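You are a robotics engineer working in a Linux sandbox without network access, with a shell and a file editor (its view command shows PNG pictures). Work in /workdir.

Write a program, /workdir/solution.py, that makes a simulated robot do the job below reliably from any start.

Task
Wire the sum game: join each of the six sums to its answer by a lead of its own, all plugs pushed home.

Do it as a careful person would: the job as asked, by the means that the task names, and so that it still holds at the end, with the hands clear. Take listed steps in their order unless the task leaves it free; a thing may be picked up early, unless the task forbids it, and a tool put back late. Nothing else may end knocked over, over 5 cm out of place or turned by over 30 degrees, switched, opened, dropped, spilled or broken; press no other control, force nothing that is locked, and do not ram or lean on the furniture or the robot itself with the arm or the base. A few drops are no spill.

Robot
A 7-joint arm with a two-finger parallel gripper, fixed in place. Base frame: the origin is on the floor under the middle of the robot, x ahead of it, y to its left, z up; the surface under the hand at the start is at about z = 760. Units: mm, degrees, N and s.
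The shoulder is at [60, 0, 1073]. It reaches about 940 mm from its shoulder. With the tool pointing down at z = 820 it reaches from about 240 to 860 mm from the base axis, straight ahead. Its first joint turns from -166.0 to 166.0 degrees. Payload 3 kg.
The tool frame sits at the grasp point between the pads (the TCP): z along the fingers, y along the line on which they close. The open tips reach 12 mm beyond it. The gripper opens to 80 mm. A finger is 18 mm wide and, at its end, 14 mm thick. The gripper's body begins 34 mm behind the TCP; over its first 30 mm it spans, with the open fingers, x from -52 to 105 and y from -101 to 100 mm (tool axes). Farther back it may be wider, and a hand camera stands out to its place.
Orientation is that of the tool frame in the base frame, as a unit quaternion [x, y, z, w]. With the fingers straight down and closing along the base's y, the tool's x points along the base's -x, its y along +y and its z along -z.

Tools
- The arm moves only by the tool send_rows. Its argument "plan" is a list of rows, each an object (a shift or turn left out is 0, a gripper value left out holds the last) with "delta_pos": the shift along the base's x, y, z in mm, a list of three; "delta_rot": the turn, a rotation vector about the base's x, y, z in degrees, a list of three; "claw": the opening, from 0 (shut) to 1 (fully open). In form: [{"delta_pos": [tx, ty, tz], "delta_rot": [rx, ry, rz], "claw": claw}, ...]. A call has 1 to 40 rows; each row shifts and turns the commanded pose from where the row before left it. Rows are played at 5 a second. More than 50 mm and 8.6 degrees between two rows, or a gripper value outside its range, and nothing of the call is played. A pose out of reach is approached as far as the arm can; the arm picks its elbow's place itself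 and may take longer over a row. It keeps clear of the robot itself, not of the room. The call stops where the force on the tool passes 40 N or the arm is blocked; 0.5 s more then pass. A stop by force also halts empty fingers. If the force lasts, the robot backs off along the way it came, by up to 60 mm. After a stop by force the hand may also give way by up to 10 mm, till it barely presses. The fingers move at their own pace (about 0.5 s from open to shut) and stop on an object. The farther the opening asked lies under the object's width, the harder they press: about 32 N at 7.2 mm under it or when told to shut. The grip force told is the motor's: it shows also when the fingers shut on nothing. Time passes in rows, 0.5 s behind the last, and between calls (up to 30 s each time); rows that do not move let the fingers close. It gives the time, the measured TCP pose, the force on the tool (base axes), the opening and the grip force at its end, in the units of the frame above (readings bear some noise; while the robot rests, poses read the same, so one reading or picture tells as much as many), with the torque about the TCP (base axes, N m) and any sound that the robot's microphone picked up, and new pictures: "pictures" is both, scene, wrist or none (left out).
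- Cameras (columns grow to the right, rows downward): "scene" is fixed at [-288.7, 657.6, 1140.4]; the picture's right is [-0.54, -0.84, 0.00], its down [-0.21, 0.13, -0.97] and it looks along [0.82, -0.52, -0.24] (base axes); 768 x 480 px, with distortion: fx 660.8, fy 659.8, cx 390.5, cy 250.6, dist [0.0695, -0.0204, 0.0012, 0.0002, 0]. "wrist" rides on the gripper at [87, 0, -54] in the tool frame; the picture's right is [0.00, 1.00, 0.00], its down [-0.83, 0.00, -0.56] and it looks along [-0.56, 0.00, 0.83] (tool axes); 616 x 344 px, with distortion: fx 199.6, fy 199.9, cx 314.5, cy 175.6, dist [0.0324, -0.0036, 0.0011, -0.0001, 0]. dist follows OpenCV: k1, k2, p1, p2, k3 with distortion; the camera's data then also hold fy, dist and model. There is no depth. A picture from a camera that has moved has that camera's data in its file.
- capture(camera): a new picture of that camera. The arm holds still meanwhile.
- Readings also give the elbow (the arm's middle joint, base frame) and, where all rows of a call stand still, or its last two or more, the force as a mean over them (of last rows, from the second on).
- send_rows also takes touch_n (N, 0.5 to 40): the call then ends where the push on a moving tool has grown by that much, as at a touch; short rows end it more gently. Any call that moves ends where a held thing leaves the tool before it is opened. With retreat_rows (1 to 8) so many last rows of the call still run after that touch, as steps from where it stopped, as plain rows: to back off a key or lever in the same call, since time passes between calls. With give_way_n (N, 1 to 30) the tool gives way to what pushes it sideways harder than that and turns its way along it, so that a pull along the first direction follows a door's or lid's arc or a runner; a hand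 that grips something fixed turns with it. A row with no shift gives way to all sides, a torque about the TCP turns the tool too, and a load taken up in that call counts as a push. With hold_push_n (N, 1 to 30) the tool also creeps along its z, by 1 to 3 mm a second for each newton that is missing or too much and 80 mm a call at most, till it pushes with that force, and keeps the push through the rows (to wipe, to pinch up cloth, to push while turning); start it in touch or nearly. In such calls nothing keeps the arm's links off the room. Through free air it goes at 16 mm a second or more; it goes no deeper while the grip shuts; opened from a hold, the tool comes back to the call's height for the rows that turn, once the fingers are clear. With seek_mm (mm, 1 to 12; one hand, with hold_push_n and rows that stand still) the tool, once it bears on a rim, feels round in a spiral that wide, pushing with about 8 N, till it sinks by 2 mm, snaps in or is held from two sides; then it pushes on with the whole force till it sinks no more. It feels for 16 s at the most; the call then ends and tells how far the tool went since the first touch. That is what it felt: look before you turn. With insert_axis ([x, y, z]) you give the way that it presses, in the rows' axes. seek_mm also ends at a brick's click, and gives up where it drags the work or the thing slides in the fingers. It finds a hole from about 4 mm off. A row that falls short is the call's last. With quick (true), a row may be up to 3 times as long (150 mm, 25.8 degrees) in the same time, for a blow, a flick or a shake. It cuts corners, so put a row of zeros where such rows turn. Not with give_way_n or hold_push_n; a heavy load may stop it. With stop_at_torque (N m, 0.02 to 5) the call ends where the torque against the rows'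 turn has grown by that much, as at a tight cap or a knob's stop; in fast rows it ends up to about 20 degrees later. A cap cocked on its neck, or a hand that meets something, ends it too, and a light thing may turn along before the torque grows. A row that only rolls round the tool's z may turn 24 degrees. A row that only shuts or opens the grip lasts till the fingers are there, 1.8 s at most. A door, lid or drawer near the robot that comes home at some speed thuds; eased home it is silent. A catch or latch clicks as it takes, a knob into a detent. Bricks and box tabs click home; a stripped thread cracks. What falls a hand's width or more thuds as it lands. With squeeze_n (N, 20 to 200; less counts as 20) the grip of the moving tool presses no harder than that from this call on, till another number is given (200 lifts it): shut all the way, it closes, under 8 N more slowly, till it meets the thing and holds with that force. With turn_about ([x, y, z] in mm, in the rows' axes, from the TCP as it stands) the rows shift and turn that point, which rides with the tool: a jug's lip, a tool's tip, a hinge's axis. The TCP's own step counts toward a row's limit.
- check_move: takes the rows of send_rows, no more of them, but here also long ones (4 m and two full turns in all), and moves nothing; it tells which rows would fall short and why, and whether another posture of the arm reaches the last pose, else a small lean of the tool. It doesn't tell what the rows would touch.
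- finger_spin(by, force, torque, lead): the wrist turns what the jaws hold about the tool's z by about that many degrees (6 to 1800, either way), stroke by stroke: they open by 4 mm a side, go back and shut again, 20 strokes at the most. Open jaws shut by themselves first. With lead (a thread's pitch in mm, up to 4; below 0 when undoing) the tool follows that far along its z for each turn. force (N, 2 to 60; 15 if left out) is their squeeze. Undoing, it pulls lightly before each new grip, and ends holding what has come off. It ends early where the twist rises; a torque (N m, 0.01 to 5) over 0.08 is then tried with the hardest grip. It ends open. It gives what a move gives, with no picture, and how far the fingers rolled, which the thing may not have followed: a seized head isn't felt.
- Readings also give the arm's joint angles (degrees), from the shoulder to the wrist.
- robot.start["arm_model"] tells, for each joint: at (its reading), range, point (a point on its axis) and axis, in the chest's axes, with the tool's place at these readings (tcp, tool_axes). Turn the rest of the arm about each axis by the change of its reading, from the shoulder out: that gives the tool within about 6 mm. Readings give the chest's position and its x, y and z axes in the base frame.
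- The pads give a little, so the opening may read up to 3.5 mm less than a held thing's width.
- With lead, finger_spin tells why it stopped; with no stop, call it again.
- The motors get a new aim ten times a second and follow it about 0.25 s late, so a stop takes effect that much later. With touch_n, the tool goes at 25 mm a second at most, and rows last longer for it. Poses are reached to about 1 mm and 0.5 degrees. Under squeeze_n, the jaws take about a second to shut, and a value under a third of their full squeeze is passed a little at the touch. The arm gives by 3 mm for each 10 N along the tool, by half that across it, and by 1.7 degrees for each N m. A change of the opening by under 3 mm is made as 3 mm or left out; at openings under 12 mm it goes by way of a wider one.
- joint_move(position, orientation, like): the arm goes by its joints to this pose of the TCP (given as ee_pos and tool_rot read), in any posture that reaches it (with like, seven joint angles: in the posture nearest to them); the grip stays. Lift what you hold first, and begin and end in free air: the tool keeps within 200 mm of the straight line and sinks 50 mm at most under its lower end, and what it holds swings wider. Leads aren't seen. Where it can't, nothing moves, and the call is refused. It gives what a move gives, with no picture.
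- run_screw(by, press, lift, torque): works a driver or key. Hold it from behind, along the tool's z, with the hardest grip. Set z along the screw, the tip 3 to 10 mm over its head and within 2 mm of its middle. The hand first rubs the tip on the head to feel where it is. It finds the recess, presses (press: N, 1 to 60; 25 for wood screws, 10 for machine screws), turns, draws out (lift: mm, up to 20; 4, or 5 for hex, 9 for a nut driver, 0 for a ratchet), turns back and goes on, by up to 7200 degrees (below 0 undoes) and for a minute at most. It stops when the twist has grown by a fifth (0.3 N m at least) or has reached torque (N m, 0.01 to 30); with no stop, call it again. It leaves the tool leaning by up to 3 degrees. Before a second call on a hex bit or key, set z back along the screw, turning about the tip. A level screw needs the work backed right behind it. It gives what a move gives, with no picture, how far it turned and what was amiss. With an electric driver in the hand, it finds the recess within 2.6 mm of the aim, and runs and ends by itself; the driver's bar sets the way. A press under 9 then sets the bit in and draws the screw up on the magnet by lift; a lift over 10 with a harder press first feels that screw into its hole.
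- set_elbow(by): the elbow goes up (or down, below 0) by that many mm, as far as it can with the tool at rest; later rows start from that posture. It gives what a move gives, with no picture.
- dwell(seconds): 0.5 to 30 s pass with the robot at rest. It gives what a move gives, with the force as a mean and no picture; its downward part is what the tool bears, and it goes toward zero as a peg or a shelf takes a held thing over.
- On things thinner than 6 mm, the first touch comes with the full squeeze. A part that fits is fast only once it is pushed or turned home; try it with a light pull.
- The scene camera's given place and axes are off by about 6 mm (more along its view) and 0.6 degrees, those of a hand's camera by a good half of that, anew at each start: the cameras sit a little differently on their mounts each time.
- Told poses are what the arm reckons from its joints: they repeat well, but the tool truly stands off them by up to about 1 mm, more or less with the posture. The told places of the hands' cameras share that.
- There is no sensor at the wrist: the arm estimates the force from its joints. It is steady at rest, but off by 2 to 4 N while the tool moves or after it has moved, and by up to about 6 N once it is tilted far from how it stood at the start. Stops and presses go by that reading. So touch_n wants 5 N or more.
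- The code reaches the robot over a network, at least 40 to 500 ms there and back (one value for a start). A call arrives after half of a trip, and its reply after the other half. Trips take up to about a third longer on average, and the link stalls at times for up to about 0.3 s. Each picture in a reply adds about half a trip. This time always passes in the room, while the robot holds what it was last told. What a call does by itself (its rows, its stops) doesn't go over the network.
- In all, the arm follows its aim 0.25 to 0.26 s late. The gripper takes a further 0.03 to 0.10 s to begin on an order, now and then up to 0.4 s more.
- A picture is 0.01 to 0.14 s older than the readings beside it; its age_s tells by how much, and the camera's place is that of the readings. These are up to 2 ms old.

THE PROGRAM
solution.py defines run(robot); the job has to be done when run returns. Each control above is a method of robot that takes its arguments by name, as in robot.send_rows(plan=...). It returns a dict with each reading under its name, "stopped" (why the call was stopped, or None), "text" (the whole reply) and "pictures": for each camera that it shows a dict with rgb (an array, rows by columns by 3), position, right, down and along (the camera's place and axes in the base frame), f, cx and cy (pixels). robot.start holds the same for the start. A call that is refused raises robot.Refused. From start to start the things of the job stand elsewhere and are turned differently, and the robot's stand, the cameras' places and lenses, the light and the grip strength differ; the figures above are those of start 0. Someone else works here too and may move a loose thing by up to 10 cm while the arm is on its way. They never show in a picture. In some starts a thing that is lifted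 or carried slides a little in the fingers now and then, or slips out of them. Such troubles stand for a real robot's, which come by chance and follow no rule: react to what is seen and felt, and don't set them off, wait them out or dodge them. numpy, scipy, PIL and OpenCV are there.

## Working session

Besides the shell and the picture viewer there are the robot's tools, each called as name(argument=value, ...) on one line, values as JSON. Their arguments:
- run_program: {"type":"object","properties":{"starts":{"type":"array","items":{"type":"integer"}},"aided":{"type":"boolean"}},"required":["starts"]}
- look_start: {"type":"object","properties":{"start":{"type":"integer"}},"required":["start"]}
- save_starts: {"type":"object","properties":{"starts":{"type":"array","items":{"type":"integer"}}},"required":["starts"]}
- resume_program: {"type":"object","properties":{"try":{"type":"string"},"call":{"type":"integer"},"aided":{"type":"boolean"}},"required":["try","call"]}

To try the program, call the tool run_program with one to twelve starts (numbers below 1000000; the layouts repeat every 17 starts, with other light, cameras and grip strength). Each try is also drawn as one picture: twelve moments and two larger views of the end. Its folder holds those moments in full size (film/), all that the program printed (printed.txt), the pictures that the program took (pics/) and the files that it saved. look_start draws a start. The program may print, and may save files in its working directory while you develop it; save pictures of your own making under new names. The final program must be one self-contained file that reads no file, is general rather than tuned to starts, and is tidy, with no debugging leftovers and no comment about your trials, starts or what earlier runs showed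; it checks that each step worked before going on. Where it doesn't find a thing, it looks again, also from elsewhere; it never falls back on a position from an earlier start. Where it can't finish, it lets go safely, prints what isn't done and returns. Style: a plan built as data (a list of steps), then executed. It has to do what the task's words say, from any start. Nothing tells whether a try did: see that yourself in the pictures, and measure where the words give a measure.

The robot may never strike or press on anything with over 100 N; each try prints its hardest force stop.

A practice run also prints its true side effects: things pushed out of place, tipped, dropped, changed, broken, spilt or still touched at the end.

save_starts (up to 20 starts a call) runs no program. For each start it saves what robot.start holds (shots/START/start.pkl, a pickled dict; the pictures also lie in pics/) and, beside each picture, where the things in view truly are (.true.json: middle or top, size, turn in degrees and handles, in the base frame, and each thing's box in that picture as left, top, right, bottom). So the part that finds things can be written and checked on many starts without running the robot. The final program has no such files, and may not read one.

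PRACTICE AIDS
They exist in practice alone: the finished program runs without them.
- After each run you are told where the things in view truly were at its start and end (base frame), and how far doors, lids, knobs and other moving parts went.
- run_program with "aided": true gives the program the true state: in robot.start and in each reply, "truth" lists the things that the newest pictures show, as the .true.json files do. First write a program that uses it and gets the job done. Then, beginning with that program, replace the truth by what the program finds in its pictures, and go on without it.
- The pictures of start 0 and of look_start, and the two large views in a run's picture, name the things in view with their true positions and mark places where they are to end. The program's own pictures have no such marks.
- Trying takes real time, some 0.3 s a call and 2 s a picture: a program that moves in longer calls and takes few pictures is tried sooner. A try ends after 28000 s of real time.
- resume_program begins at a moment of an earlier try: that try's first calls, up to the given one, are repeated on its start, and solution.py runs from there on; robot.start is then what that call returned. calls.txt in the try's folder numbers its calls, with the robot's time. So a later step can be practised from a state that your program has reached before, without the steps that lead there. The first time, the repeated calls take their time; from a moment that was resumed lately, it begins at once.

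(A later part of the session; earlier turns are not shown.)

run_program(starts=[228,229,230,231,232,233,234,235,236,237,238,239])

```text
start 228: the program ran to its end; ended at 1365 s after 802 calls; force stops 0; side effects: none; picture: runs/037_start228/film.png
truly, at the start (base frame, mm): red lead middle [-5.0, 652.0, 772.0]; red plug middle [52.0, 569.0, 775.0], turned 121.0 degrees; red plug middle [79.0, 596.0, 775.0], turned -143.0 degrees; blue lead middle [49.0, 706.0, 772.0]; blue plug middle [106.0, 623.0, 775.0], turned -160.0 degrees; blue plug middle [133.0, 649.0, 775.0], turned 152.0 degrees; green lead middle [102.0, 760.0, 772.0]; green plug middle [159.0, 676.0, 775.0], turned 57.0 degrees; green plug middle [186.0, 703.0, 775.0], turned -145.0 degrees; orange lead middle [440.0, 207.0, 772.0]; orange plug middle [357.0, 264.0, 775.0], turned -160.0 degrees; orange plug middle [384.0, 291.0, 775.0], turned 56.0 degrees; purple lead middle [494.0, 261.0, 772.0]; purple plug middle [411.0, 318.0, 775.0], turned -159.0 degrees; purple plug middle [437.0, 345.0, 775.0], turned 56.0 degrees; black lead middle [548.0, 315.0, 772.0]
truly, at the end (base frame, mm): red lead middle [254.0, 595.0, 838.0]; red plug middle [189.0, 579.0, 816.0], turned -57.0 degrees; red plug middle [292.0, 539.0, 816.0], turned 81.0 degrees; blue lead middle [230.0, 541.0, 836.0]; blue plug middle [223.0, 608.0, 816.0], turned -68.0 degrees; blue plug middle [308.0, 461.0, 816.0], turned 99.0 degrees; green lead middle [303.0, 504.0, 857.0]; green plug middle [219.0, 550.0, 816.0], turned -49.0 degrees; green plug middle [396.0, 435.0, 816.0], turned 5.0 degrees; orange lead middle [331.0, 498.0, 839.0]; orange plug middle [367.0, 401.0, 816.0], turned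 -32.0 degrees; orange plug middle [257.0, 573.0, 816.0], turned -164.0 degrees; purple lead middle [402.0, 446.0, 853.0]; purple plug middle [337.0, 431.0, 816.0], turned -22.0 degrees; purple plug middle [361.0, 469.0, 816.0], turned 142.0 degrees; black lead middle [334.0, 480.0, 858.0]
All sums are joined to their answers.

start 229: the program ran to its end; ended at 1398 s after 814 calls; force stops 0; side effects: none; picture: runs/037_start229/film.png
truly, at the start (base frame, mm): red lead middle [101.0, 688.0, 772.0]; red plug middle [158.0, 604.0, 775.0], turned 121.0 degrees; red plug middle [185.0, 631.0, 775.0], turned -143.0 degrees; blue lead middle [155.0, 741.0, 772.0]; blue plug middle [212.0, 658.0, 775.0], turned -160.0 degrees; blue plug middle [239.0, 685.0, 775.0], turned 152.0 degrees; green lead middle [209.0, 795.0, 772.0]; green plug middle [266.0, 712.0, 775.0], turned 57.0 degrees; green plug middle [292.0, 739.0, 775.0], turned -145.0 degrees; orange lead middle [546.0, 243.0, 772.0]; orange plug middle [463.0, 299.0, 775.0], turned -160.0 degrees; orange plug middle [490.0, 326.0, 775.0], turned 56.0 degrees; purple lead middle [600.0, 296.0, 772.0]; purple plug middle [517.0, 353.0, 775.0], turned -159.0 degrees; purple plug middle [543.0, 380.0, 775.0], turned 56.0 degrees; black lead middle [654.0, 350.0, 772.0]
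truly, at the end (base frame, mm): red lead middle [360.0, 630.0, 839.0]; red plug middle [295.0, 614.0, 816.0], turned -60.0 degrees; red plug middle [398.0, 574.0, 816.0], turned 95.0 degrees; blue lead middle [339.0, 576.0, 825.0]; blue plug middle [328.0, 643.0, 816.0], turned -65.0 degrees; blue plug middle [414.0, 495.0, 816.0], turned 98.0 degrees; green lead middle [404.0, 535.0, 843.0]; green plug middle [324.0, 585.0, 816.0], turned -57.0 degrees; green plug middle [502.0, 470.0, 816.0], turned 4.0 degrees; orange lead middle [434.0, 532.0, 837.0]; orange plug middle [473.0, 436.0, 816.0], turned -27.0 degrees; orange plug middle [363.0, 608.0, 816.0], turned -163.0 degrees; purple lead middle [499.0, 468.0, 839.0]; purple plug middle [443.0, 466.0, 816.0], turned -20.0 degrees; purple plug middle [467.0, 504.0, 816.0], turned 141.0 degrees; black lead middle [451.0, 508.0, 852.0]
All sums are joined to their answers.

start 230: the program ran to its end; ended at 1315 s after 819 calls; force stops 1, the hardest at 41 N; side effects: none; picture: runs/037_start230/film.png
truly, at the start (base frame, mm): red lead middle [508.0, 465.0, 772.0]; red plug middle [489.0, 366.0, 775.0], turned 76.0 degrees; red plug middle [527.0, 366.0, 775.0], turned 172.0 degrees; blue lead middle [583.0, 465.0, 772.0]; blue plug middle [565.0, 366.0, 775.0], turned 155.0 degrees; blue plug middle [603.0, 366.0, 775.0], turned 107.0 degrees; green lead middle [660.0, 465.0, 772.0]; green plug middle [641.0, 366.0, 775.0], turned 12.0 degrees; green plug middle [679.0, 366.0, 775.0], turned 170.0 degrees; orange lead middle [508.0, -165.0, 772.0]; orange plug middle [489.0, -65.0, 775.0], turned 155.0 degrees; orange plug middle [527.0, -65.0, 775.0], turned 11.0 degrees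; purple lead middle [584.0, -165.0, 772.0]; purple plug middle [565.0, -65.0, 775.0], turned 156.0 degrees; purple plug middle [603.0, -65.0, 775.0], turned 11.0 degrees; black lead middle [660.0, -164.0, 772.0]
truly, at the end (base frame, mm): red lead middle [651.0, 241.0, 839.0]; red plug middle [594.0, 276.0, 816.0], turned -104.0 degrees; red plug middle [638.0, 175.0, 816.0], turned 35.0 degrees; blue lead middle [597.0, 219.0, 833.0]; blue plug middle [638.0, 273.0, 816.0], turned -110.0 degrees; blue plug middle [594.0, 109.0, 816.0], turned 52.0 degrees; green lead middle [624.0, 136.0, 856.0]; green plug middle [594.0, 235.0, 816.0], turned -102.0 degrees; green plug middle [637.0, 28.0, 816.0], turned -42.0 degrees; orange lead middle [635.0, 119.0, 837.0]; orange plug middle [593.0, 25.0, 816.0], turned -87.0 degrees; orange plug middle [638.0, 224.0, 816.0], turned 150.0 degrees; purple lead middle [636.0, 27.0, 840.0]; purple plug middle [594.0, 67.0, 816.0], turned -67.0 degrees; purple plug middle [637.0, 77.0, 816.0], turned 94.0 degrees; black lead middle [627.0, 115.0, 865.0]
All sums are joined to their answers.

start 231: the program ran to its end; ended at 2021 s after 987 calls; force stops 0; side effects: none; picture: runs/037_start231/film.png
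truly, at the start (base frame, mm): red lead middle [508.0, 565.0, 772.0]; red plug middle [489.0, 466.0, 775.0], turned 76.0 degrees; red plug middle [527.0, 466.0, 775.0], turned 172.0 degrees; blue lead middle [583.0, 565.0, 772.0]; blue plug middle [565.0, 466.0, 775.0], turned 155.0 degrees; blue plug middle [603.0, 466.0, 775.0], turned 107.0 degrees; green lead middle [660.0, 565.0, 772.0]; green plug middle [641.0, 466.0, 775.0], turned 12.0 degrees; green plug middle [679.0, 466.0, 775.0], turned 170.0 degrees; orange lead middle [508.0, -65.0, 772.0]; orange plug middle [489.0, 35.0, 775.0], turned 155.0 degrees; orange plug middle [527.0, 35.0, 775.0], turned 11.0 degrees; purple lead middle [584.0, -65.0, 772.0]; purple plug middle [565.0, 35.0, 775.0], turned 156.0 degrees; purple plug middle [603.0, 35.0, 775.0], turned 11.0 degrees; black lead middle [660.0, -64.0, 772.0]
truly, at the end (base frame, mm): red lead middle [650.0, 342.0, 839.0]; red plug middle [594.0, 376.0, 816.0], turned -92.0 degrees; red plug middle [638.0, 275.0, 816.0], turned 53.0 degrees; blue lead middle [593.0, 320.0, 834.0]; blue plug middle [638.0, 373.0, 816.0], turned -109.0 degrees; blue plug middle [594.0, 208.0, 816.0], turned 71.0 degrees; green lead middle [617.0, 242.0, 854.0]; green plug middle [594.0, 334.0, 816.0], turned -68.0 degrees; green plug middle [639.0, 128.0, 816.0], turned -21.0 degrees; orange lead middle [635.0, 219.0, 838.0]; orange plug middle [595.0, 124.0, 816.0], turned -72.0 degrees; orange plug middle [638.0, 324.0, 816.0], turned 150.0 degrees; purple lead middle [642.0, 127.0, 847.0]; purple plug middle [594.0, 166.0, 816.0], turned -68.0 degrees; purple plug middle [638.0, 177.0, 816.0], turned 112.0 degrees; black lead middle [572.0, 183.0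, 816.0]
the second plug for 8+7=15: the plug is not where it was seen
the second plug for 8+7=15: the plug is not where it was seen
the second plug for 8+7=15: the plug is not where it was seen
the second plug for 8+7=15: the plug is not where it was seen
the second plug for 8+7=15: the plug is not where it was seen
the second plug for 8+7=15: the plug is not where it was seen
the second plug for 8+7=15: the plug is not where it was seen
the second plug for 8+7=15: the plug is not where it was seen
Not done: the second plug for 8+7=15.

start 232: the program ran to its end; ended at 1318 s after 827 calls; force stops 0; side effects: none; picture: runs/037_start232/film.png
truly, at the start (base frame, mm): red lead middle [101.0, 617.0, 772.0]; red plug middle [158.0, 534.0, 775.0], turned 121.0 degrees; red plug middle [185.0, 560.0, 775.0], turned -143.0 degrees; blue lead middle [155.0, 671.0, 772.0]; blue plug middle [212.0, 587.0, 775.0], turned -160.0 degrees; blue plug middle [239.0, 614.0, 775.0], turned 152.0 degrees; green lead middle [209.0, 725.0, 772.0]; green plug middle [266.0, 641.0, 775.0], turned 57.0 degrees; green plug middle [292.0, 668.0, 775.0], turned -145.0 degrees; orange lead middle [546.0, 172.0, 772.0]; orange plug middle [463.0, 229.0, 775.0], turned -160.0 degrees; orange plug middle [490.0, 256.0, 775.0], turned 56.0 degrees; purple lead middle [600.0, 226.0, 772.0]; purple plug middle [517.0, 282.0, 775.0], turned -159.0 degrees; purple plug middle [543.0, 309.0, 775.0], turned 56.0 degrees; black lead middle [654.0, 280.0, 772.0]
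truly, at the end (base frame, mm): red lead middle [360.0, 560.0, 839.0]; red plug middle [295.0, 544.0, 816.0], turned -56.0 degrees; red plug middle [398.0, 504.0, 816.0], turned 95.0 degrees; blue lead middle [338.0, 506.0, 833.0]; blue plug middle [329.0, 573.0, 816.0], turned -68.0 degrees; blue plug middle [414.0, 426.0, 816.0], turned 97.0 degrees; green lead middle [418.0, 479.0, 860.0]; green plug middle [325.0, 515.0, 816.0], turned -58.0 degrees; green plug middle [502.0, 400.0, 816.0], turned 3.0 degrees; orange lead middle [436.0, 462.0, 837.0]; orange plug middle [473.0, 366.0, 816.0], turned -38.0 degrees; orange plug middle [364.0, 538.0, 816.0], turned 175.0 degrees; purple lead middle [501.0, 398.0, 839.0]; purple plug middle [444.0, 396.0, 816.0], turned -23.0 degrees; purple plug middle [467.0, 434.0, 816.0], turned 141.0 degrees; black lead middle [449.0, 440.0, 864.0]
All sums are joined to their answers.

start 233: the program ran to its end; ended at 1377 s after 793 calls; force stops 0; side effects: none; picture: runs/037_start233/film.png
truly, at the start (base frame, mm): red lead middle [-5.0, 652.0, 772.0]; red plug middle [52.0, 569.0, 775.0], turned 121.0 degrees; red plug middle [79.0, 596.0, 775.0], turned -143.0 degrees; blue lead middle [49.0, 706.0, 772.0]; blue plug middle [106.0, 623.0, 775.0], turned -160.0 degrees; blue plug middle [133.0, 650.0, 775.0], turned 152.0 degrees; green lead middle [102.0, 760.0, 772.0]; green plug middle [159.0, 676.0, 775.0], turned 57.0 degrees; green plug middle [186.0, 703.0, 775.0], turned -145.0 degrees; orange lead middle [440.0, 207.0, 772.0]; orange plug middle [357.0, 264.0, 775.0], turned -160.0 degrees; orange plug middle [384.0, 291.0, 775.0], turned 56.0 degrees; purple lead middle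 [494.0, 261.0, 772.0]; purple plug middle [411.0, 318.0, 775.0], turned -159.0 degrees; purple plug middle [437.0, 345.0, 775.0], turned 56.0 degrees; black lead middle [548.0, 315.0, 772.0]
truly, at the end (base frame, mm): red lead middle [254.0, 595.0, 838.0]; red plug middle [189.0, 580.0, 816.0], turned -56.0 degrees; red plug middle [292.0, 539.0, 816.0], turned 81.0 degrees; blue lead middle [230.0, 541.0, 833.0]; blue plug middle [222.0, 608.0, 816.0], turned -58.0 degrees; blue plug middle [308.0, 461.0, 816.0], turned 99.0 degrees; green lead middle [303.0, 504.0, 852.0]; green plug middle [219.0, 550.0, 816.0], turned -41.0 degrees; green plug middle [396.0, 435.0, 816.0], turned 4.0 degrees; orange lead middle [330.0, 498.0, 840.0]; orange plug middle [367.0, 401.0, 816.0], turned -38.0 degrees; orange plug middle [257.0, 574.0, 816.0], turned -149.0 degrees; purple lead middle [401.0, 440.0, 851.0]; purple plug middle [337.0, 431.0, 816.0], turned -23.0 degrees; purple plug middle [361.0, 470.0, 816.0], turned 157.0 degrees; black lead middle [341.0, 477.0, 862.0]
truly, parts that move: pocket game power switch turns from 0 (shut) to 50 (open) degrees: -0 at the start, -0 to -0 on the way, -0 at the end; cell tester test button slides from 0 (shut) to 3 (open) mm: -0 at the start, -0 to -0 on the way, -0 at the end
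All sums are joined to their answers.

start 234: the program ran to its end; ended at 1637 s after 829 calls; force stops 1, the hardest at 40 N; side effects: none; picture: runs/037_start234/film.png
truly, at the start (base frame, mm): red lead middle [101.0, 688.0, 772.0]; red plug middle [158.0, 604.0, 775.0], turned 121.0 degrees; red plug middle [185.0, 631.0, 775.0], turned -143.0 degrees; blue lead middle [155.0, 741.0, 772.0]; blue plug middle [212.0, 658.0, 775.0], turned -160.0 degrees; blue plug middle [239.0, 685.0, 775.0], turned 152.0 degrees; green lead middle [209.0, 795.0, 772.0]; green plug middle [266.0, 712.0, 775.0], turned 57.0 degrees; green plug middle [292.0, 739.0, 775.0], turned -145.0 degrees; orange lead middle [546.0, 243.0, 772.0]; orange plug middle [463.0, 299.0, 775.0], turned -160.0 degrees; orange plug middle [490.0, 326.0, 775.0], turned 56.0 degrees; purple lead middle [600.0, 296.0, 772.0]; purple plug middle [517.0, 353.0, 775.0], turned -159.0 degrees; purple plug middle [543.0, 380.0, 775.0], turned 56.0 degrees; black lead middle [654.0, 350.0, 772.0]
truly, at the end (base frame, mm): red lead middle [360.0, 631.0, 839.0]; red plug middle [296.0, 615.0, 816.0], turned -62.0 degrees; red plug middle [398.0, 575.0, 816.0], turned 98.0 degrees; blue lead middle [338.0, 576.0, 834.0]; blue plug middle [329.0, 644.0, 816.0], turned -67.0 degrees; blue plug middle [414.0, 497.0, 816.0], turned 100.0 degrees; green lead middle [410.0, 534.0, 862.0]; green plug middle [325.0, 586.0, 816.0], turned -56.0 degrees; green plug middle [502.0, 471.0, 816.0], turned 3.0 degrees; orange lead middle [435.0, 533.0, 838.0]; orange plug middle [473.0, 437.0, 816.0], turned -41.0 degrees; orange plug middle [364.0, 609.0, 816.0], turned -164.0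 degrees; purple lead middle [505.0, 472.0, 847.0]; purple plug middle [444.0, 467.0, 816.0], turned -26.0 degrees; purple plug middle [467.0, 505.0, 816.0], turned 139.0 degrees; black lead middle [411.0, 530.0, 836.0]
All sums are joined to their answers.

start 235: the program ran to its end; ended at 1432 s after 823 calls; force stops 0; side effects: none; picture: runs/037_start235/film.png
truly, at the start (base frame, mm): red lead middle [-5.0, 652.0, 772.0]; red plug middle [52.0, 569.0, 775.0], turned 121.0 degrees; blue lead middle [49.0, 706.0, 772.0]; blue plug middle [106.0, 623.0, 775.0], turned -160.0 degrees; blue plug middle [133.0, 649.0, 775.0], turned 152.0 degrees; green lead middle [102.0, 760.0, 772.0]; green plug middle [159.0, 676.0, 775.0], turned 57.0 degrees; green plug middle [186.0, 703.0, 775.0], turned -145.0 degrees; orange lead middle [440.0, 207.0, 772.0]; orange plug middle [357.0, 264.0, 775.0], turned -160.0 degrees; orange plug middle [384.0, 291.0, 775.0], turned 56.0 degrees; purple lead middle [494.0, 261.0, 772.0]; purple plug middle [411.0, 318.0, 775.0], turned -159.0 degrees; purple plug middle [437.0, 345.0, 775.0], turned 56.0 degrees; black lead middle [548.0, 315.0, 772.0]; black plug middle [464.0, 372.0, 775.0], turned 85.0 degrees
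truly, at the end (base frame, mm): red lead middle [254.0, 596.0, 838.0]; red plug middle [189.0, 579.0, 816.0], turned -53.0 degrees; red plug middle [292.0, 539.0, 816.0], turned 80.0 degrees; blue lead middle [229.0, 539.0, 837.0]; blue plug middle [222.0, 608.0, 816.0], turned -65.0 degrees; blue plug middle [308.0, 461.0, 816.0], turned 100.0 degrees; green lead middle [309.0, 505.0, 858.0]; green plug middle [219.0, 550.0, 816.0], turned -58.0 degrees; green plug middle [396.0, 435.0, 816.0], turned 2.0 degrees; orange lead middle [331.0, 498.0, 839.0]; orange plug middle [367.0, 401.0, 816.0], turned -41.0 degrees; orange plug middle [257.0, 573.0, 816.0], turned -162.0 degrees; purple lead middle [395.0, 461.0, 844.0]; purple plug middle [338.0, 431.0, 816.0], turned -14.0 degrees; purple plug middle [361.0, 470.0, 816.0], turned 152.0 degrees; black lead middle [333.0, 469.0, 856.0]
All sums are joined to their answers.

start 236: the program ran to its end; ended at 1369 s after 853 calls; force stops 0; side effects: none; picture: runs/037_start236/film.png
truly, at the start (base frame, mm): red lead middle [101.0, 688.0, 772.0]; red plug middle [158.0, 604.0, 775.0], turned 121.0 degrees; red plug middle [185.0, 631.0, 775.0], turned -143.0 degrees; blue lead middle [155.0, 741.0, 772.0]; blue plug middle [212.0, 658.0, 775.0], turned -160.0 degrees; blue plug middle [239.0, 685.0, 775.0], turned 152.0 degrees; green lead middle [209.0, 795.0, 772.0]; green plug middle [266.0, 712.0, 775.0], turned 57.0 degrees; green plug middle [292.0, 739.0, 775.0], turned -145.0 degrees; orange lead middle [546.0, 243.0, 772.0]; orange plug middle [463.0, 299.0, 775.0], turned -160.0 degrees; orange plug middle [490.0, 326.0, 775.0], turned 56.0 degrees; purple lead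 middle [600.0, 296.0, 772.0]; purple plug middle [517.0, 353.0, 775.0], turned -159.0 degrees; purple plug middle [543.0, 380.0, 775.0], turned 56.0 degrees; black lead middle [654.0, 350.0, 772.0]
truly, at the end (base frame, mm): red lead middle [359.0, 630.0, 839.0]; red plug middle [295.0, 615.0, 816.0], turned -44.0 degrees; red plug middle [398.0, 574.0, 816.0], turned 95.0 degrees; blue lead middle [338.0, 576.0, 827.0]; blue plug middle [329.0, 643.0, 816.0], turned -69.0 degrees; blue plug middle [414.0, 496.0, 816.0], turned 113.0 degrees; green lead middle [406.0, 537.0, 855.0]; green plug middle [325.0, 585.0, 816.0], turned -57.0 degrees; green plug middle [502.0, 470.0, 816.0], turned 4.0 degrees; orange lead middle [436.0, 533.0, 838.0]; orange plug middle [473.0, 437.0, 816.0], turned -38.0 degrees; orange plug middle [363.0, 609.0, 816.0], turned -164.0 degrees; purple lead middle [504.0, 470.0, 847.0]; purple plug middle [444.0, 466.0, 816.0], turned -14.0 degrees; purple plug middle [467.0, 505.0, 816.0], turned 140.0 degrees; black lead middle [423.0, 541.0, 844.0]
All sums are joined to their answers.

start 237: the program ran to its end; ended at 1439 s after 802 calls; force stops 0; side effects: none; picture: runs/037_start237/film.png
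truly, at the start (base frame, mm): red lead middle [101.0, 688.0, 772.0]; red plug middle [158.0, 604.0, 775.0], turned 121.0 degrees; red plug middle [185.0, 631.0, 775.0], turned -143.0 degrees; blue lead middle [155.0, 741.0, 772.0]; blue plug middle [212.0, 658.0, 775.0], turned -160.0 degrees; blue plug middle [239.0, 685.0, 775.0], turned 152.0 degrees; green lead middle [209.0, 795.0, 772.0]; green plug middle [266.0, 712.0, 775.0], turned 57.0 degrees; green plug middle [292.0, 739.0, 775.0], turned -145.0 degrees; orange lead middle [546.0, 243.0, 772.0]; orange plug middle [463.0, 299.0, 775.0], turned -160.0 degrees; orange plug middle [490.0, 326.0, 775.0], turned 56.0 degrees; purple lead middle [600.0, 296.0, 772.0]; purple plug middle [517.0, 353.0, 775.0], turned -159.0 degrees; purple plug middle [543.0, 380.0, 775.0], turned 56.0 degrees; black lead middle [654.0, 350.0, 772.0]
truly, at the end (base frame, mm): red lead middle [361.0, 631.0, 839.0]; red plug middle [295.0, 615.0, 816.0], turned -62.0 degrees; red plug middle [398.0, 575.0, 816.0], turned 83.0 degrees; blue lead middle [341.0, 576.0, 834.0]; blue plug middle [329.0, 644.0, 816.0], turned -71.0 degrees; blue plug middle [414.0, 496.0, 816.0], turned 110.0 degrees; green lead middle [408.0, 540.0, 853.0]; green plug middle [325.0, 586.0, 816.0], turned -58.0 degrees; green plug middle [502.0, 471.0, 816.0], turned 6.0 degrees; orange lead middle [435.0, 533.0, 837.0]; orange plug middle [473.0, 437.0, 816.0], turned -41.0 degrees; orange plug middle [364.0, 609.0, 816.0], turned -165.0 degrees; purple lead middle [501.0, 469.0, 838.0]; purple plug middle [444.0, 467.0, 816.0], turned -23.0 degrees; purple plug middle [467.0, 505.0, 816.0], turned 143.0 degrees; black lead middle [452.0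, 506.0, 857.0]
All sums are joined to their answers.

start 238: the program ran to its end; ended at 1429 s after 808 calls; force stops 0; side effects: none; picture: runs/037_start238/film.png
truly, at the start (base frame, mm): red lead middle [454.0, 529.0, 772.0]; red plug middle [435.0, 430.0, 775.0], turned 105.0 degrees; red plug middle [473.0, 430.0, 775.0], turned 171.0 degrees; blue lead middle [529.0, 530.0, 772.0]; blue plug middle [511.0, 430.0, 775.0], turned 158.0 degrees; blue plug middle [549.0, 431.0, 775.0], turned 82.0 degrees; green lead middle [606.0, 530.0, 772.0]; green plug middle [587.0, 431.0, 775.0], turned 16.0 degrees; green plug middle [625.0, 431.0, 775.0], turned 168.0 degrees; orange lead middle [457.0, -100.0, 772.0]; orange plug middle [438.0, -1.0, 775.0], turned 146.0 degrees; orange plug middle [475.0, -1.0, 775.0], turned 13.0 degrees; purple lead middle [533.0, -100.0, 772.0]; purple plug middle [514.0, -1.0, 775.0], turned 147.0 degrees; purple plug middle [551.0, 0.0, 775.0], turned 13.0 degrees; black lead middle [609.0, -99.0, 772.0]
truly, at the end (base frame, mm): red lead middle [598.0, 306.0, 839.0]; red plug middle [540.0, 341.0, 816.0], turned -102.0 degrees; red plug middle [585.0, 240.0, 816.0], turned 35.0 degrees; blue lead middle [539.0, 283.0, 836.0]; blue plug middle [584.0, 338.0, 816.0], turned -100.0 degrees; blue plug middle [541.0, 173.0, 816.0], turned 53.0 degrees; green lead middle [564.0, 208.0, 837.0]; green plug middle [540.0, 299.0, 816.0], turned -100.0 degrees; green plug middle [585.0, 93.0, 816.0], turned -40.0 degrees; orange lead middle [581.0, 185.0, 837.0]; orange plug middle [541.0, 89.0, 816.0], turned -85.0 degrees; orange plug middle [584.0, 289.0, 816.0], turned 152.0 degrees; purple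 lead middle [583.0, 92.0, 837.0]; purple plug middle [541.0, 131.0, 816.0], turned -70.0 degrees; purple plug middle [585.0, 142.0, 816.0], turned 95.0 degrees; black lead middle [582.0, 166.0, 856.0]
All sums are joined to their answers.

start 239: the program ran to its end; ended at 1331 s after 830 calls; force stops 0; side effects: none; picture: runs/037_start239/film.png
truly, at the start (base frame, mm): red lead middle [551.0, 409.0, 772.0]; red plug middle [533.0, 310.0, 775.0], turned 105.0 degrees; red plug middle [570.0, 310.0, 775.0], turned 171.0 degrees; blue lead middle [627.0, 409.0, 772.0]; blue plug middle [609.0, 310.0, 775.0], turned 158.0 degrees; blue plug middle [647.0, 310.0, 775.0], turned 82.0 degrees; green lead middle [703.0, 409.0, 772.0]; green plug middle [685.0, 310.0, 775.0], turned 15.0 degrees; green plug middle [722.0, 310.0, 775.0], turned 168.0 degrees; orange lead middle [553.0, -221.0, 772.0]; orange plug middle [534.0, -122.0, 775.0], turned 146.0 degrees; orange plug middle [572.0, -121.0, 775.0], turned 13.0 degrees; purple lead middle [629.0, -221.0, 772.0]; purple plug middle [610.0, -121.0, 775.0], turned 146.0 degrees; purple plug middle [648.0, -121.0, 775.0], turned 13.0 degrees; black lead middle [705.0, -220.0, 772.0]
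truly, at the end (base frame, mm): red lead middle [694.0, 186.0, 839.0]; red plug middle [637.0, 220.0, 816.0], turned -91.0 degrees; red plug middle [682.0, 119.0, 816.0], turned 52.0 degrees; blue lead middle [643.0, 162.0, 831.0]; blue plug middle [681.0, 217.0, 816.0], turned -115.0 degrees; blue plug middle [638.0, 52.0, 816.0], turned 53.0 degrees; green lead middle [666.0, 85.0, 847.0]; green plug middle [637.0, 178.0, 816.0], turned -102.0 degrees; green plug middle [682.0, -28.0, 816.0], turned -41.0 degrees; orange lead middle [678.0, 63.0, 838.0]; orange plug middle [638.0, -32.0, 816.0], turned -94.0 degrees; orange plug middle [682.0, 168.0, 816.0], turned 127.0 degrees; purple lead middle [680.0, -29.0, 838.0]; purple plug middle [638.0, 10.0, 816.0], turned -64.0 degrees; purple plug middle [682.0, 21.0, 816.0], turned 94.0 degrees; black lead middle [673.0, 33.0, 858.0]
All sums are joined to their answers.
```

```bash
cd /workdir && md5sum solution.py && cat dev/tile.py dev/pic.py dev/calls.py && for s in 228 231 234; do ls runs/037_start$s/pics | grep png | tail -4; ls runs/037_start$s/pics | grep -c png; done; ls runs/037_start231; python3 dev/calls.py 037
```

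```text
827bf861260595d6f9c736c5edaf3aa9  solution.py
import sys,cv2,numpy as np
# tile.py out cols scale files...
out,cols,sc=sys.argv[1],int(sys.argv[2]),float(sys.argv[3])
ims=[cv2.imread(f) for f in sys.argv[4:]]
h=max(i.shape[0] for i in ims); w=max(i.shape[1] for i in ims)
T=[]
for i,f in zip(ims,sys.argv[4:]):
    t=np.zeros((h,w,3),np.uint8); t[:i.shape[0],:i.shape[1]]=i
    t=cv2.resize(t,None,fx=sc,fy=sc,interpolation=cv2.INTER_CUBIC if sc>1 else cv2.INTER_AREA)
    cv2.putText(t,f.split('/')[-1][:-4],(3,14),0,0.5,(0,255,255),1); T.append(t)
while len(T)%cols: T.append(T[0]*0)
cv2.imwrite(out,np.vstack([np.hstack(T[i:i+cols]) for i in range(0,len(T),cols)]))
# views from a run's pics folder (plain program); the tool pose is derived from the camera's
exec(open('/workdir/dev/off.py').read())
import json
CAM=np.column_stack([[0,1,0],unit([-0.83,0,-0.56]),unit([-0.56,0,0.83])])
def pic(path,opening=80.0,mount=np.zeros(6)):
    c=json.load(open(path+'_wrist.json')); c['rgb']=cv2.imread(path+'_wrist.png')[...,::-1].copy()
    A=np.column_stack([c[a] for a in ('right','down','along')]); R=Rotation.from_matrix(A@CAM.T)
    tcp=np.array(c['position'])-R.as_matrix()@[87,0,-54]
    return View(c,dict(ee_pos=tcp,tool_rot=R.as_quat(),grip_width=opening),mount)
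import sys,glob
for run in sorted(glob.glob(f'/workdir/runs/{sys.argv[1]}_start*')):
    L=[l.split() for l in open(f'{run}/calls.txt')]
    caps=[i for i,l in enumerate(L) if l[-1]=='capture']
    out=[]
    for a,b in zip(caps,caps[1:]):
        d=[float(L[i+1][1])-float(L[i][1]) for i in range(a,b)]
        if len(d)>3 and d[1]>7.5 and d[2]>4.5: out.append(f'{b-a}'+''.join(f'({x:.0f})' for x in d[3:-4] if x>5.5))
    print(run[-8:],' '.join(out))
826_wrist.png
857_wrist.png
860_wrist.png
863_wrist.png
88
989_wrist.png
992_wrist.png
995_wrist.png
998_wrist.png
129
855_wrist.png
884_wrist.png
887_wrist.png
890_wrist.png
91
calls.txt
film
film.png
pics
printed.txt
solution.py
start228 29 28 36 28 30 27 30 29 29 32 29 30
start229 31 30 31 29 30 30 29 28 27 28 30 45(8)
start230 34 30 31 30 30 28 32 29 29 30 33 31
start231 36 36 32 38 32 31 33 29 29 30 34 31
start232 28 29 30 32 32 31 43 31 28 28 30 30
start233 29 30 28 27 29 26 26 29 28 30 32 31
start234 28 31 29 30 31 32 30 30 30 32 34 28
start235 33 30 31 32 30 32 27 27 29 30 30 41(8)
start236 28 30 31 29 47 29 28 29 32 31 30 60(8)(6)
start237 31 32 28 30 32 31 30 30 29 30 30 29
start238 30 30 29 29 30 26 27 28 30 28 26 53(8)(6)
start239 28 30 28 30 31 30 30 27 31 22 28 29 28
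```

View /workdir/runs/037_start231/film.png

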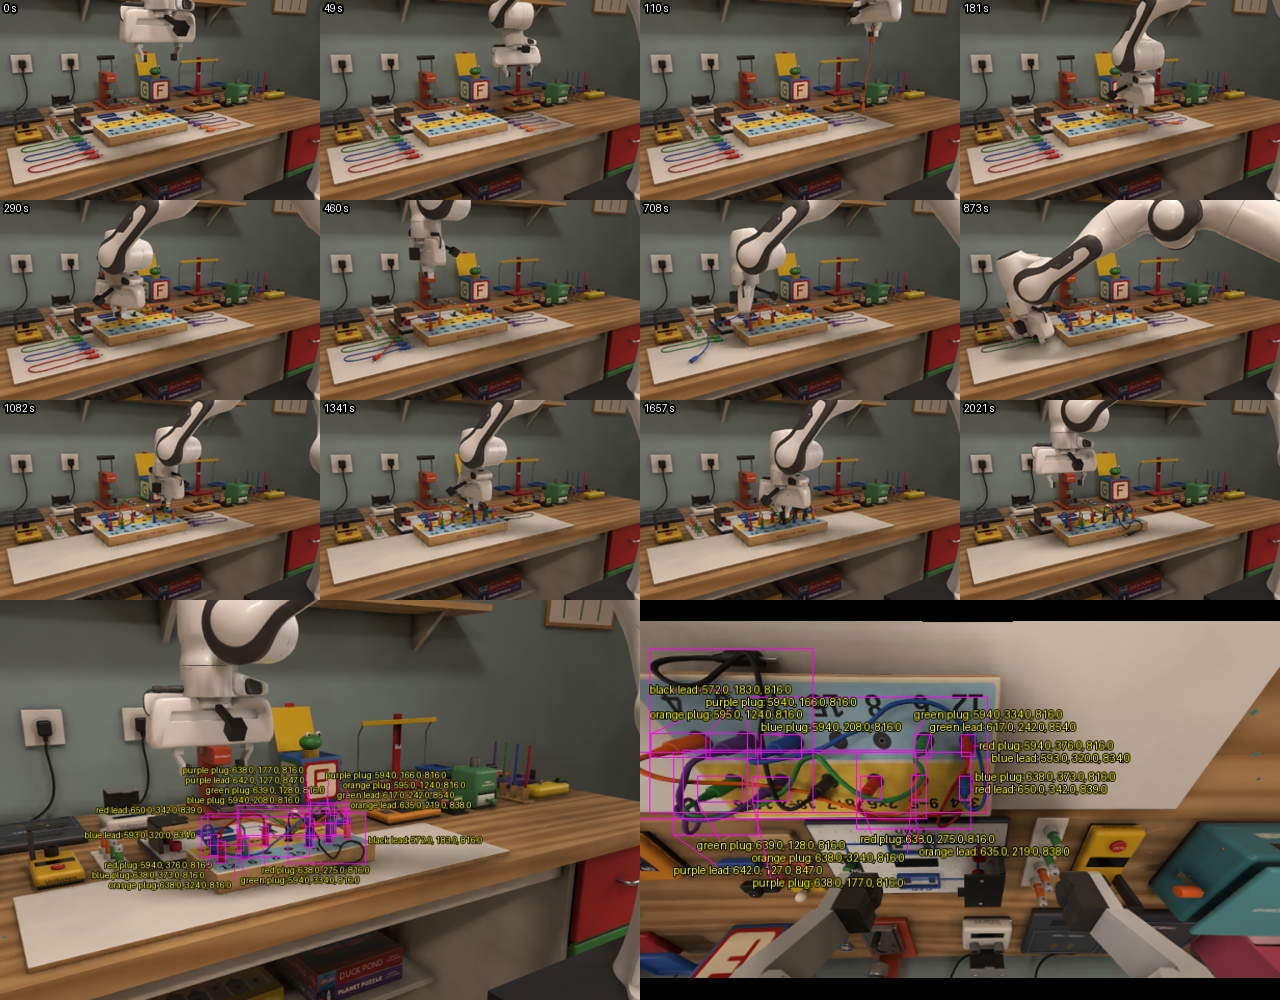

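```bash
cd /workdir && ls runs/037_start231/pics | grep png | tail -52 | tr '\n' ' '; f=$(ls runs/037_start231/pics/*.png | tail -52 | head -12); python3 dev/tile.py v/a.png 3 0.85 $f; cat dev/off.py
```

```text
641_wrist.png 644_wrist.png 652_wrist.png 659_wrist.png 666_wrist.png 677_wrist.png 707_wrist.png 710_wrist.png 718_wrist.png 725_wrist.png 728_wrist.png 738_wrist.png 769_wrist.png 772_wrist.png 776_wrist.png 784_wrist.png 791_wrist.png 797_wrist.png 808_wrist.png 843_wrist.png 846_wrist.png 854_wrist.png 858_wrist.png 865_wrist.png 868_wrist.png 881_wrist.png 913_wrist.png 916_wrist.png 919_wrist.png 922_wrist.png 925_wrist.png 928_wrist.png 931_wrist.png 936_wrist.png 939_wrist.png 943_wrist.png 946_wrist.png 951_wrist.png 954_wrist.png 957_wrist.png 960_wrist.png 965_wrist.png 968_wrist.png 971_wrist.png 974_wrist.png 980_wrist.png 983_wrist.png 986_wrist.png 989_wrist.png 992_wrist.png 995_wrist.png 998_wrist.png # offline helpers: load src + saved views
import sys, glob, pickle, os
for f in sorted(glob.glob('/workdir/src/*.py')): exec(compile(open(f).read(), f, 'exec'))
np.set_printoptions(precision=2, suppress=True, linewidth=170)
def load(path, mount=None):
    d = pickle.load(open(path, 'rb')); c = dict(d['cam']); c['rgb'] = cv2.imdecode(d['cam']['rgb'], 1)
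    v = View(c, d['reading'], d['mount'] if mount is None else mount); v.truth = d['truth']; v.extra = d
    return v
STARTS = [1,2,3,4,5,6,7,8,9,13,14,16]
def survey(s):
    V = [load(f'/workdir/runs/011_start{s}/v{i:03d}.pkl', np.zeros(6)) for i in range(9)]
    p = f'/workdir/runs/011_start{s}/cal.pkl'
    if not os.path.exists(p):
        box = spot_box(V[0], 805.); D = find_discs(V[0], box); box = fit_frame(SOCKETS[list(D)], np.array(list(D.values())))
        for _ in range(2): m, box, e = calibrate(V[2:8], box)
        pickle.dump((m, box.origin, box.heading), open(p, 'wb'))
    m, o, h = pickle.load(open(p, 'rb'))
    for v in V: v.remount(m)
    return V, Frame(o, h)
def save(name, im): cv2.imwrite(f'/workdir/v/{name}.png', np.clip(im, 0, 255).astype(np.uint8)[..., ::-1] if im.ndim == 3 else np.clip(im, 0, 255).astype(np.uint8))
```

View /workdir/v/a.png

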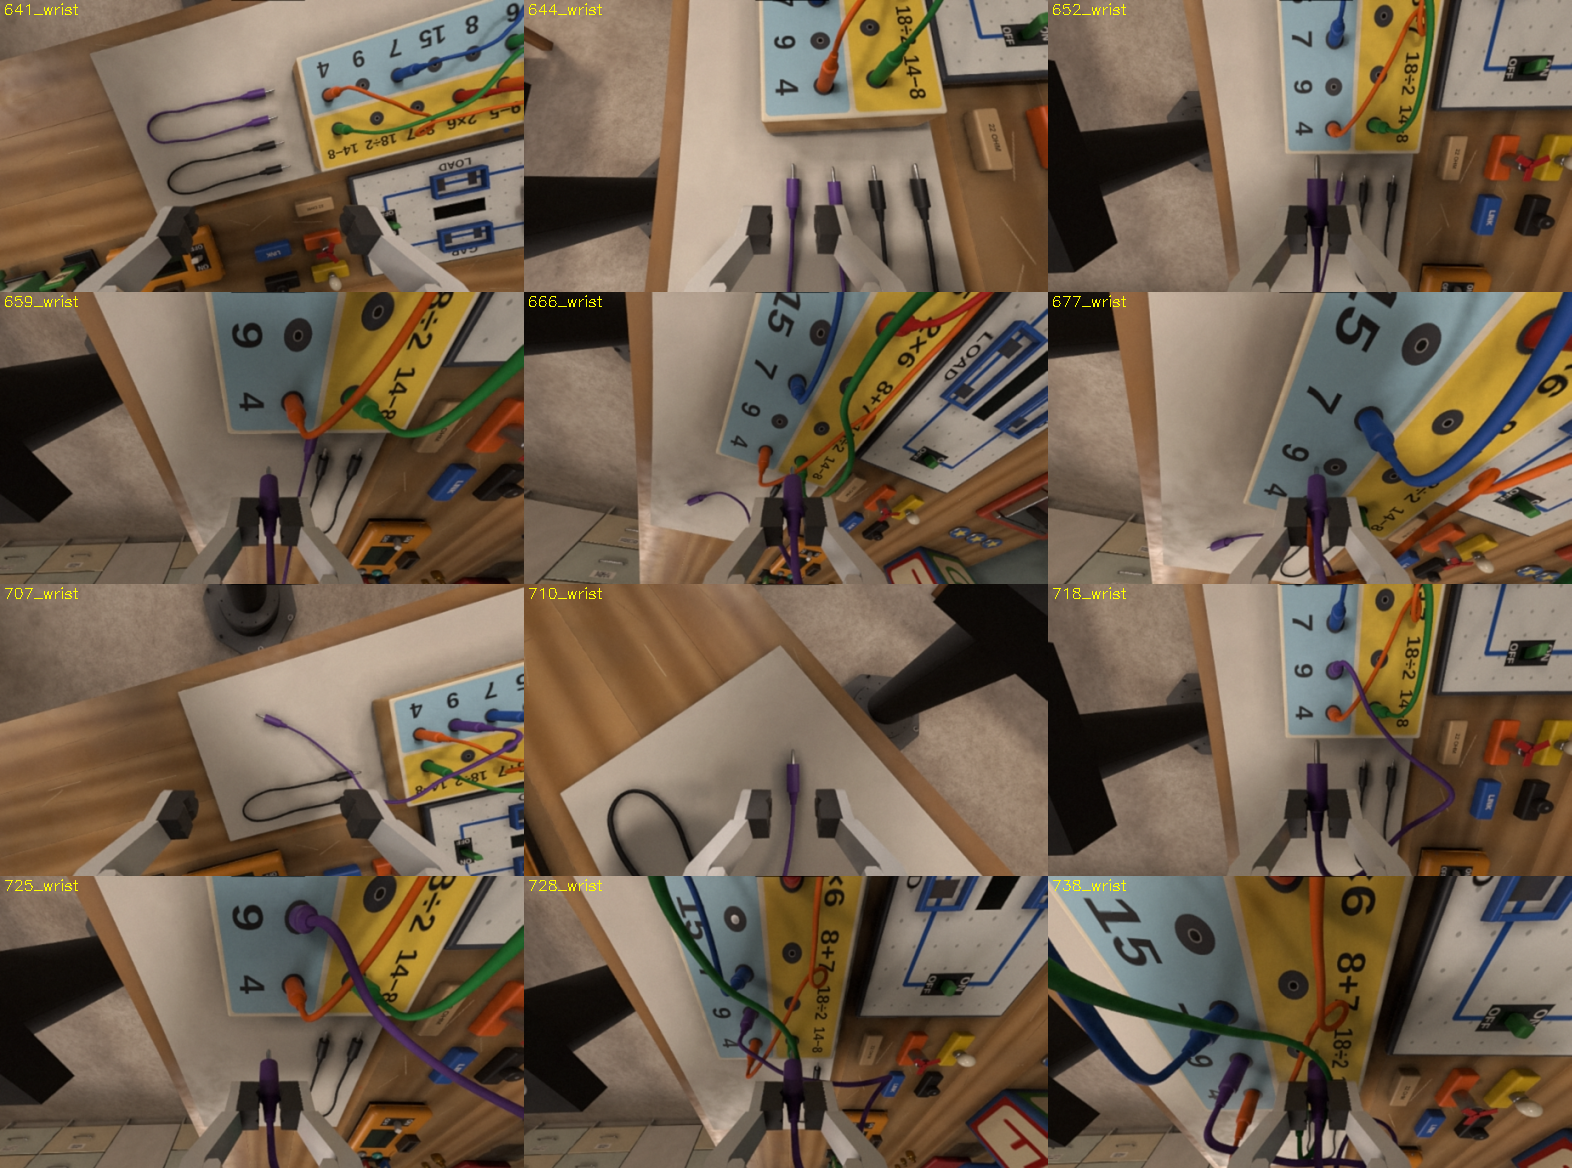

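```bash
cd /workdir && d=runs/037_start231/pics; python3 dev/tile.py v/a.png 3 0.85 $(for n in 843 846 854 858 865 868 881 913 916 919 922 925; do echo $d/${n}_wrist.png; done); sed -n 840,918p runs/037_start231/calls.txt | awk '{printf "%s:%s:%s  ", $1,$2,$NF}'
```

```text
840:1658.0:send_rows  841:1659.3:send_rows  842:1660.5:send_rows  843:1662.8:send_rows  844:1664.3:send_rows  845:1666.8:send_rows  846:1672.2:send_rows  847:1676.8:send_rows  848:1678.2:dwell  849:1678.6:capture  850:1681.0:send_rows  851:1682.4:dwell  852:1682.8:capture  853:1685.2:send_rows  854:1686.6:dwell  855:1687.0:capture  856:1690.8:send_rows  857:1692.2:dwell  858:1692.6:capture  859:1697.7:send_rows  860:1699.1:dwell  861:1699.5:capture  862:1704.5:send_rows  863:1705.9:dwell  864:1706.3:capture  865:1716.0:send_rows  866:1717.4:dwell  867:1717.9:capture  868:1719.8:send_rows  869:1721.9:send_rows  870:1728.6:send_rows  871:1730.0:dwell  872:1730.5:capture  873:1735.9:send_rows  874:1737.4:dwell  875:1737.8:capture  876:1742.8:send_rows  877:1744.3:dwell  878:1744.8:capture  879:1754.4:send_rows  880:1755.8:dwell  881:1756.3:capture  882:1758.4:send_rows  883:1760.5:send_rows  884:1766.9:send_rows  885:1768.4:dwell  886:1768.8:capture  887:1774.2:send_rows  888:1775.6:dwell  889:1776.0:capture  890:1781.0:send_rows  891:1782.4:dwell  892:1782.8:capture  893:1792.3:send_rows  894:1793.7:dwell  895:1794.3:capture  896:1796.3:send_rows  897:1798.5:send_rows  898:1805.0:send_rows  899:1806.4:dwell  900:1806.8:capture  901:1812.2:send_rows  902:1813.6:dwell  903:1814.1:capture  904:1818.9:send_rows  905:1820.3:dwell  906:1820.7:capture  907:1830.2:send_rows  908:1831.6:dwell  909:1832.0:capture  910:1833.9:send_rows  911:1836.0:send_rows  912:1842.1:send_rows  913:1843.5:dwell  914:1843.9:capture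  915:1846.2:send_rows  916:1847.8:dwell  917:1848.2:capture  918:1850.5:send_rows  
```

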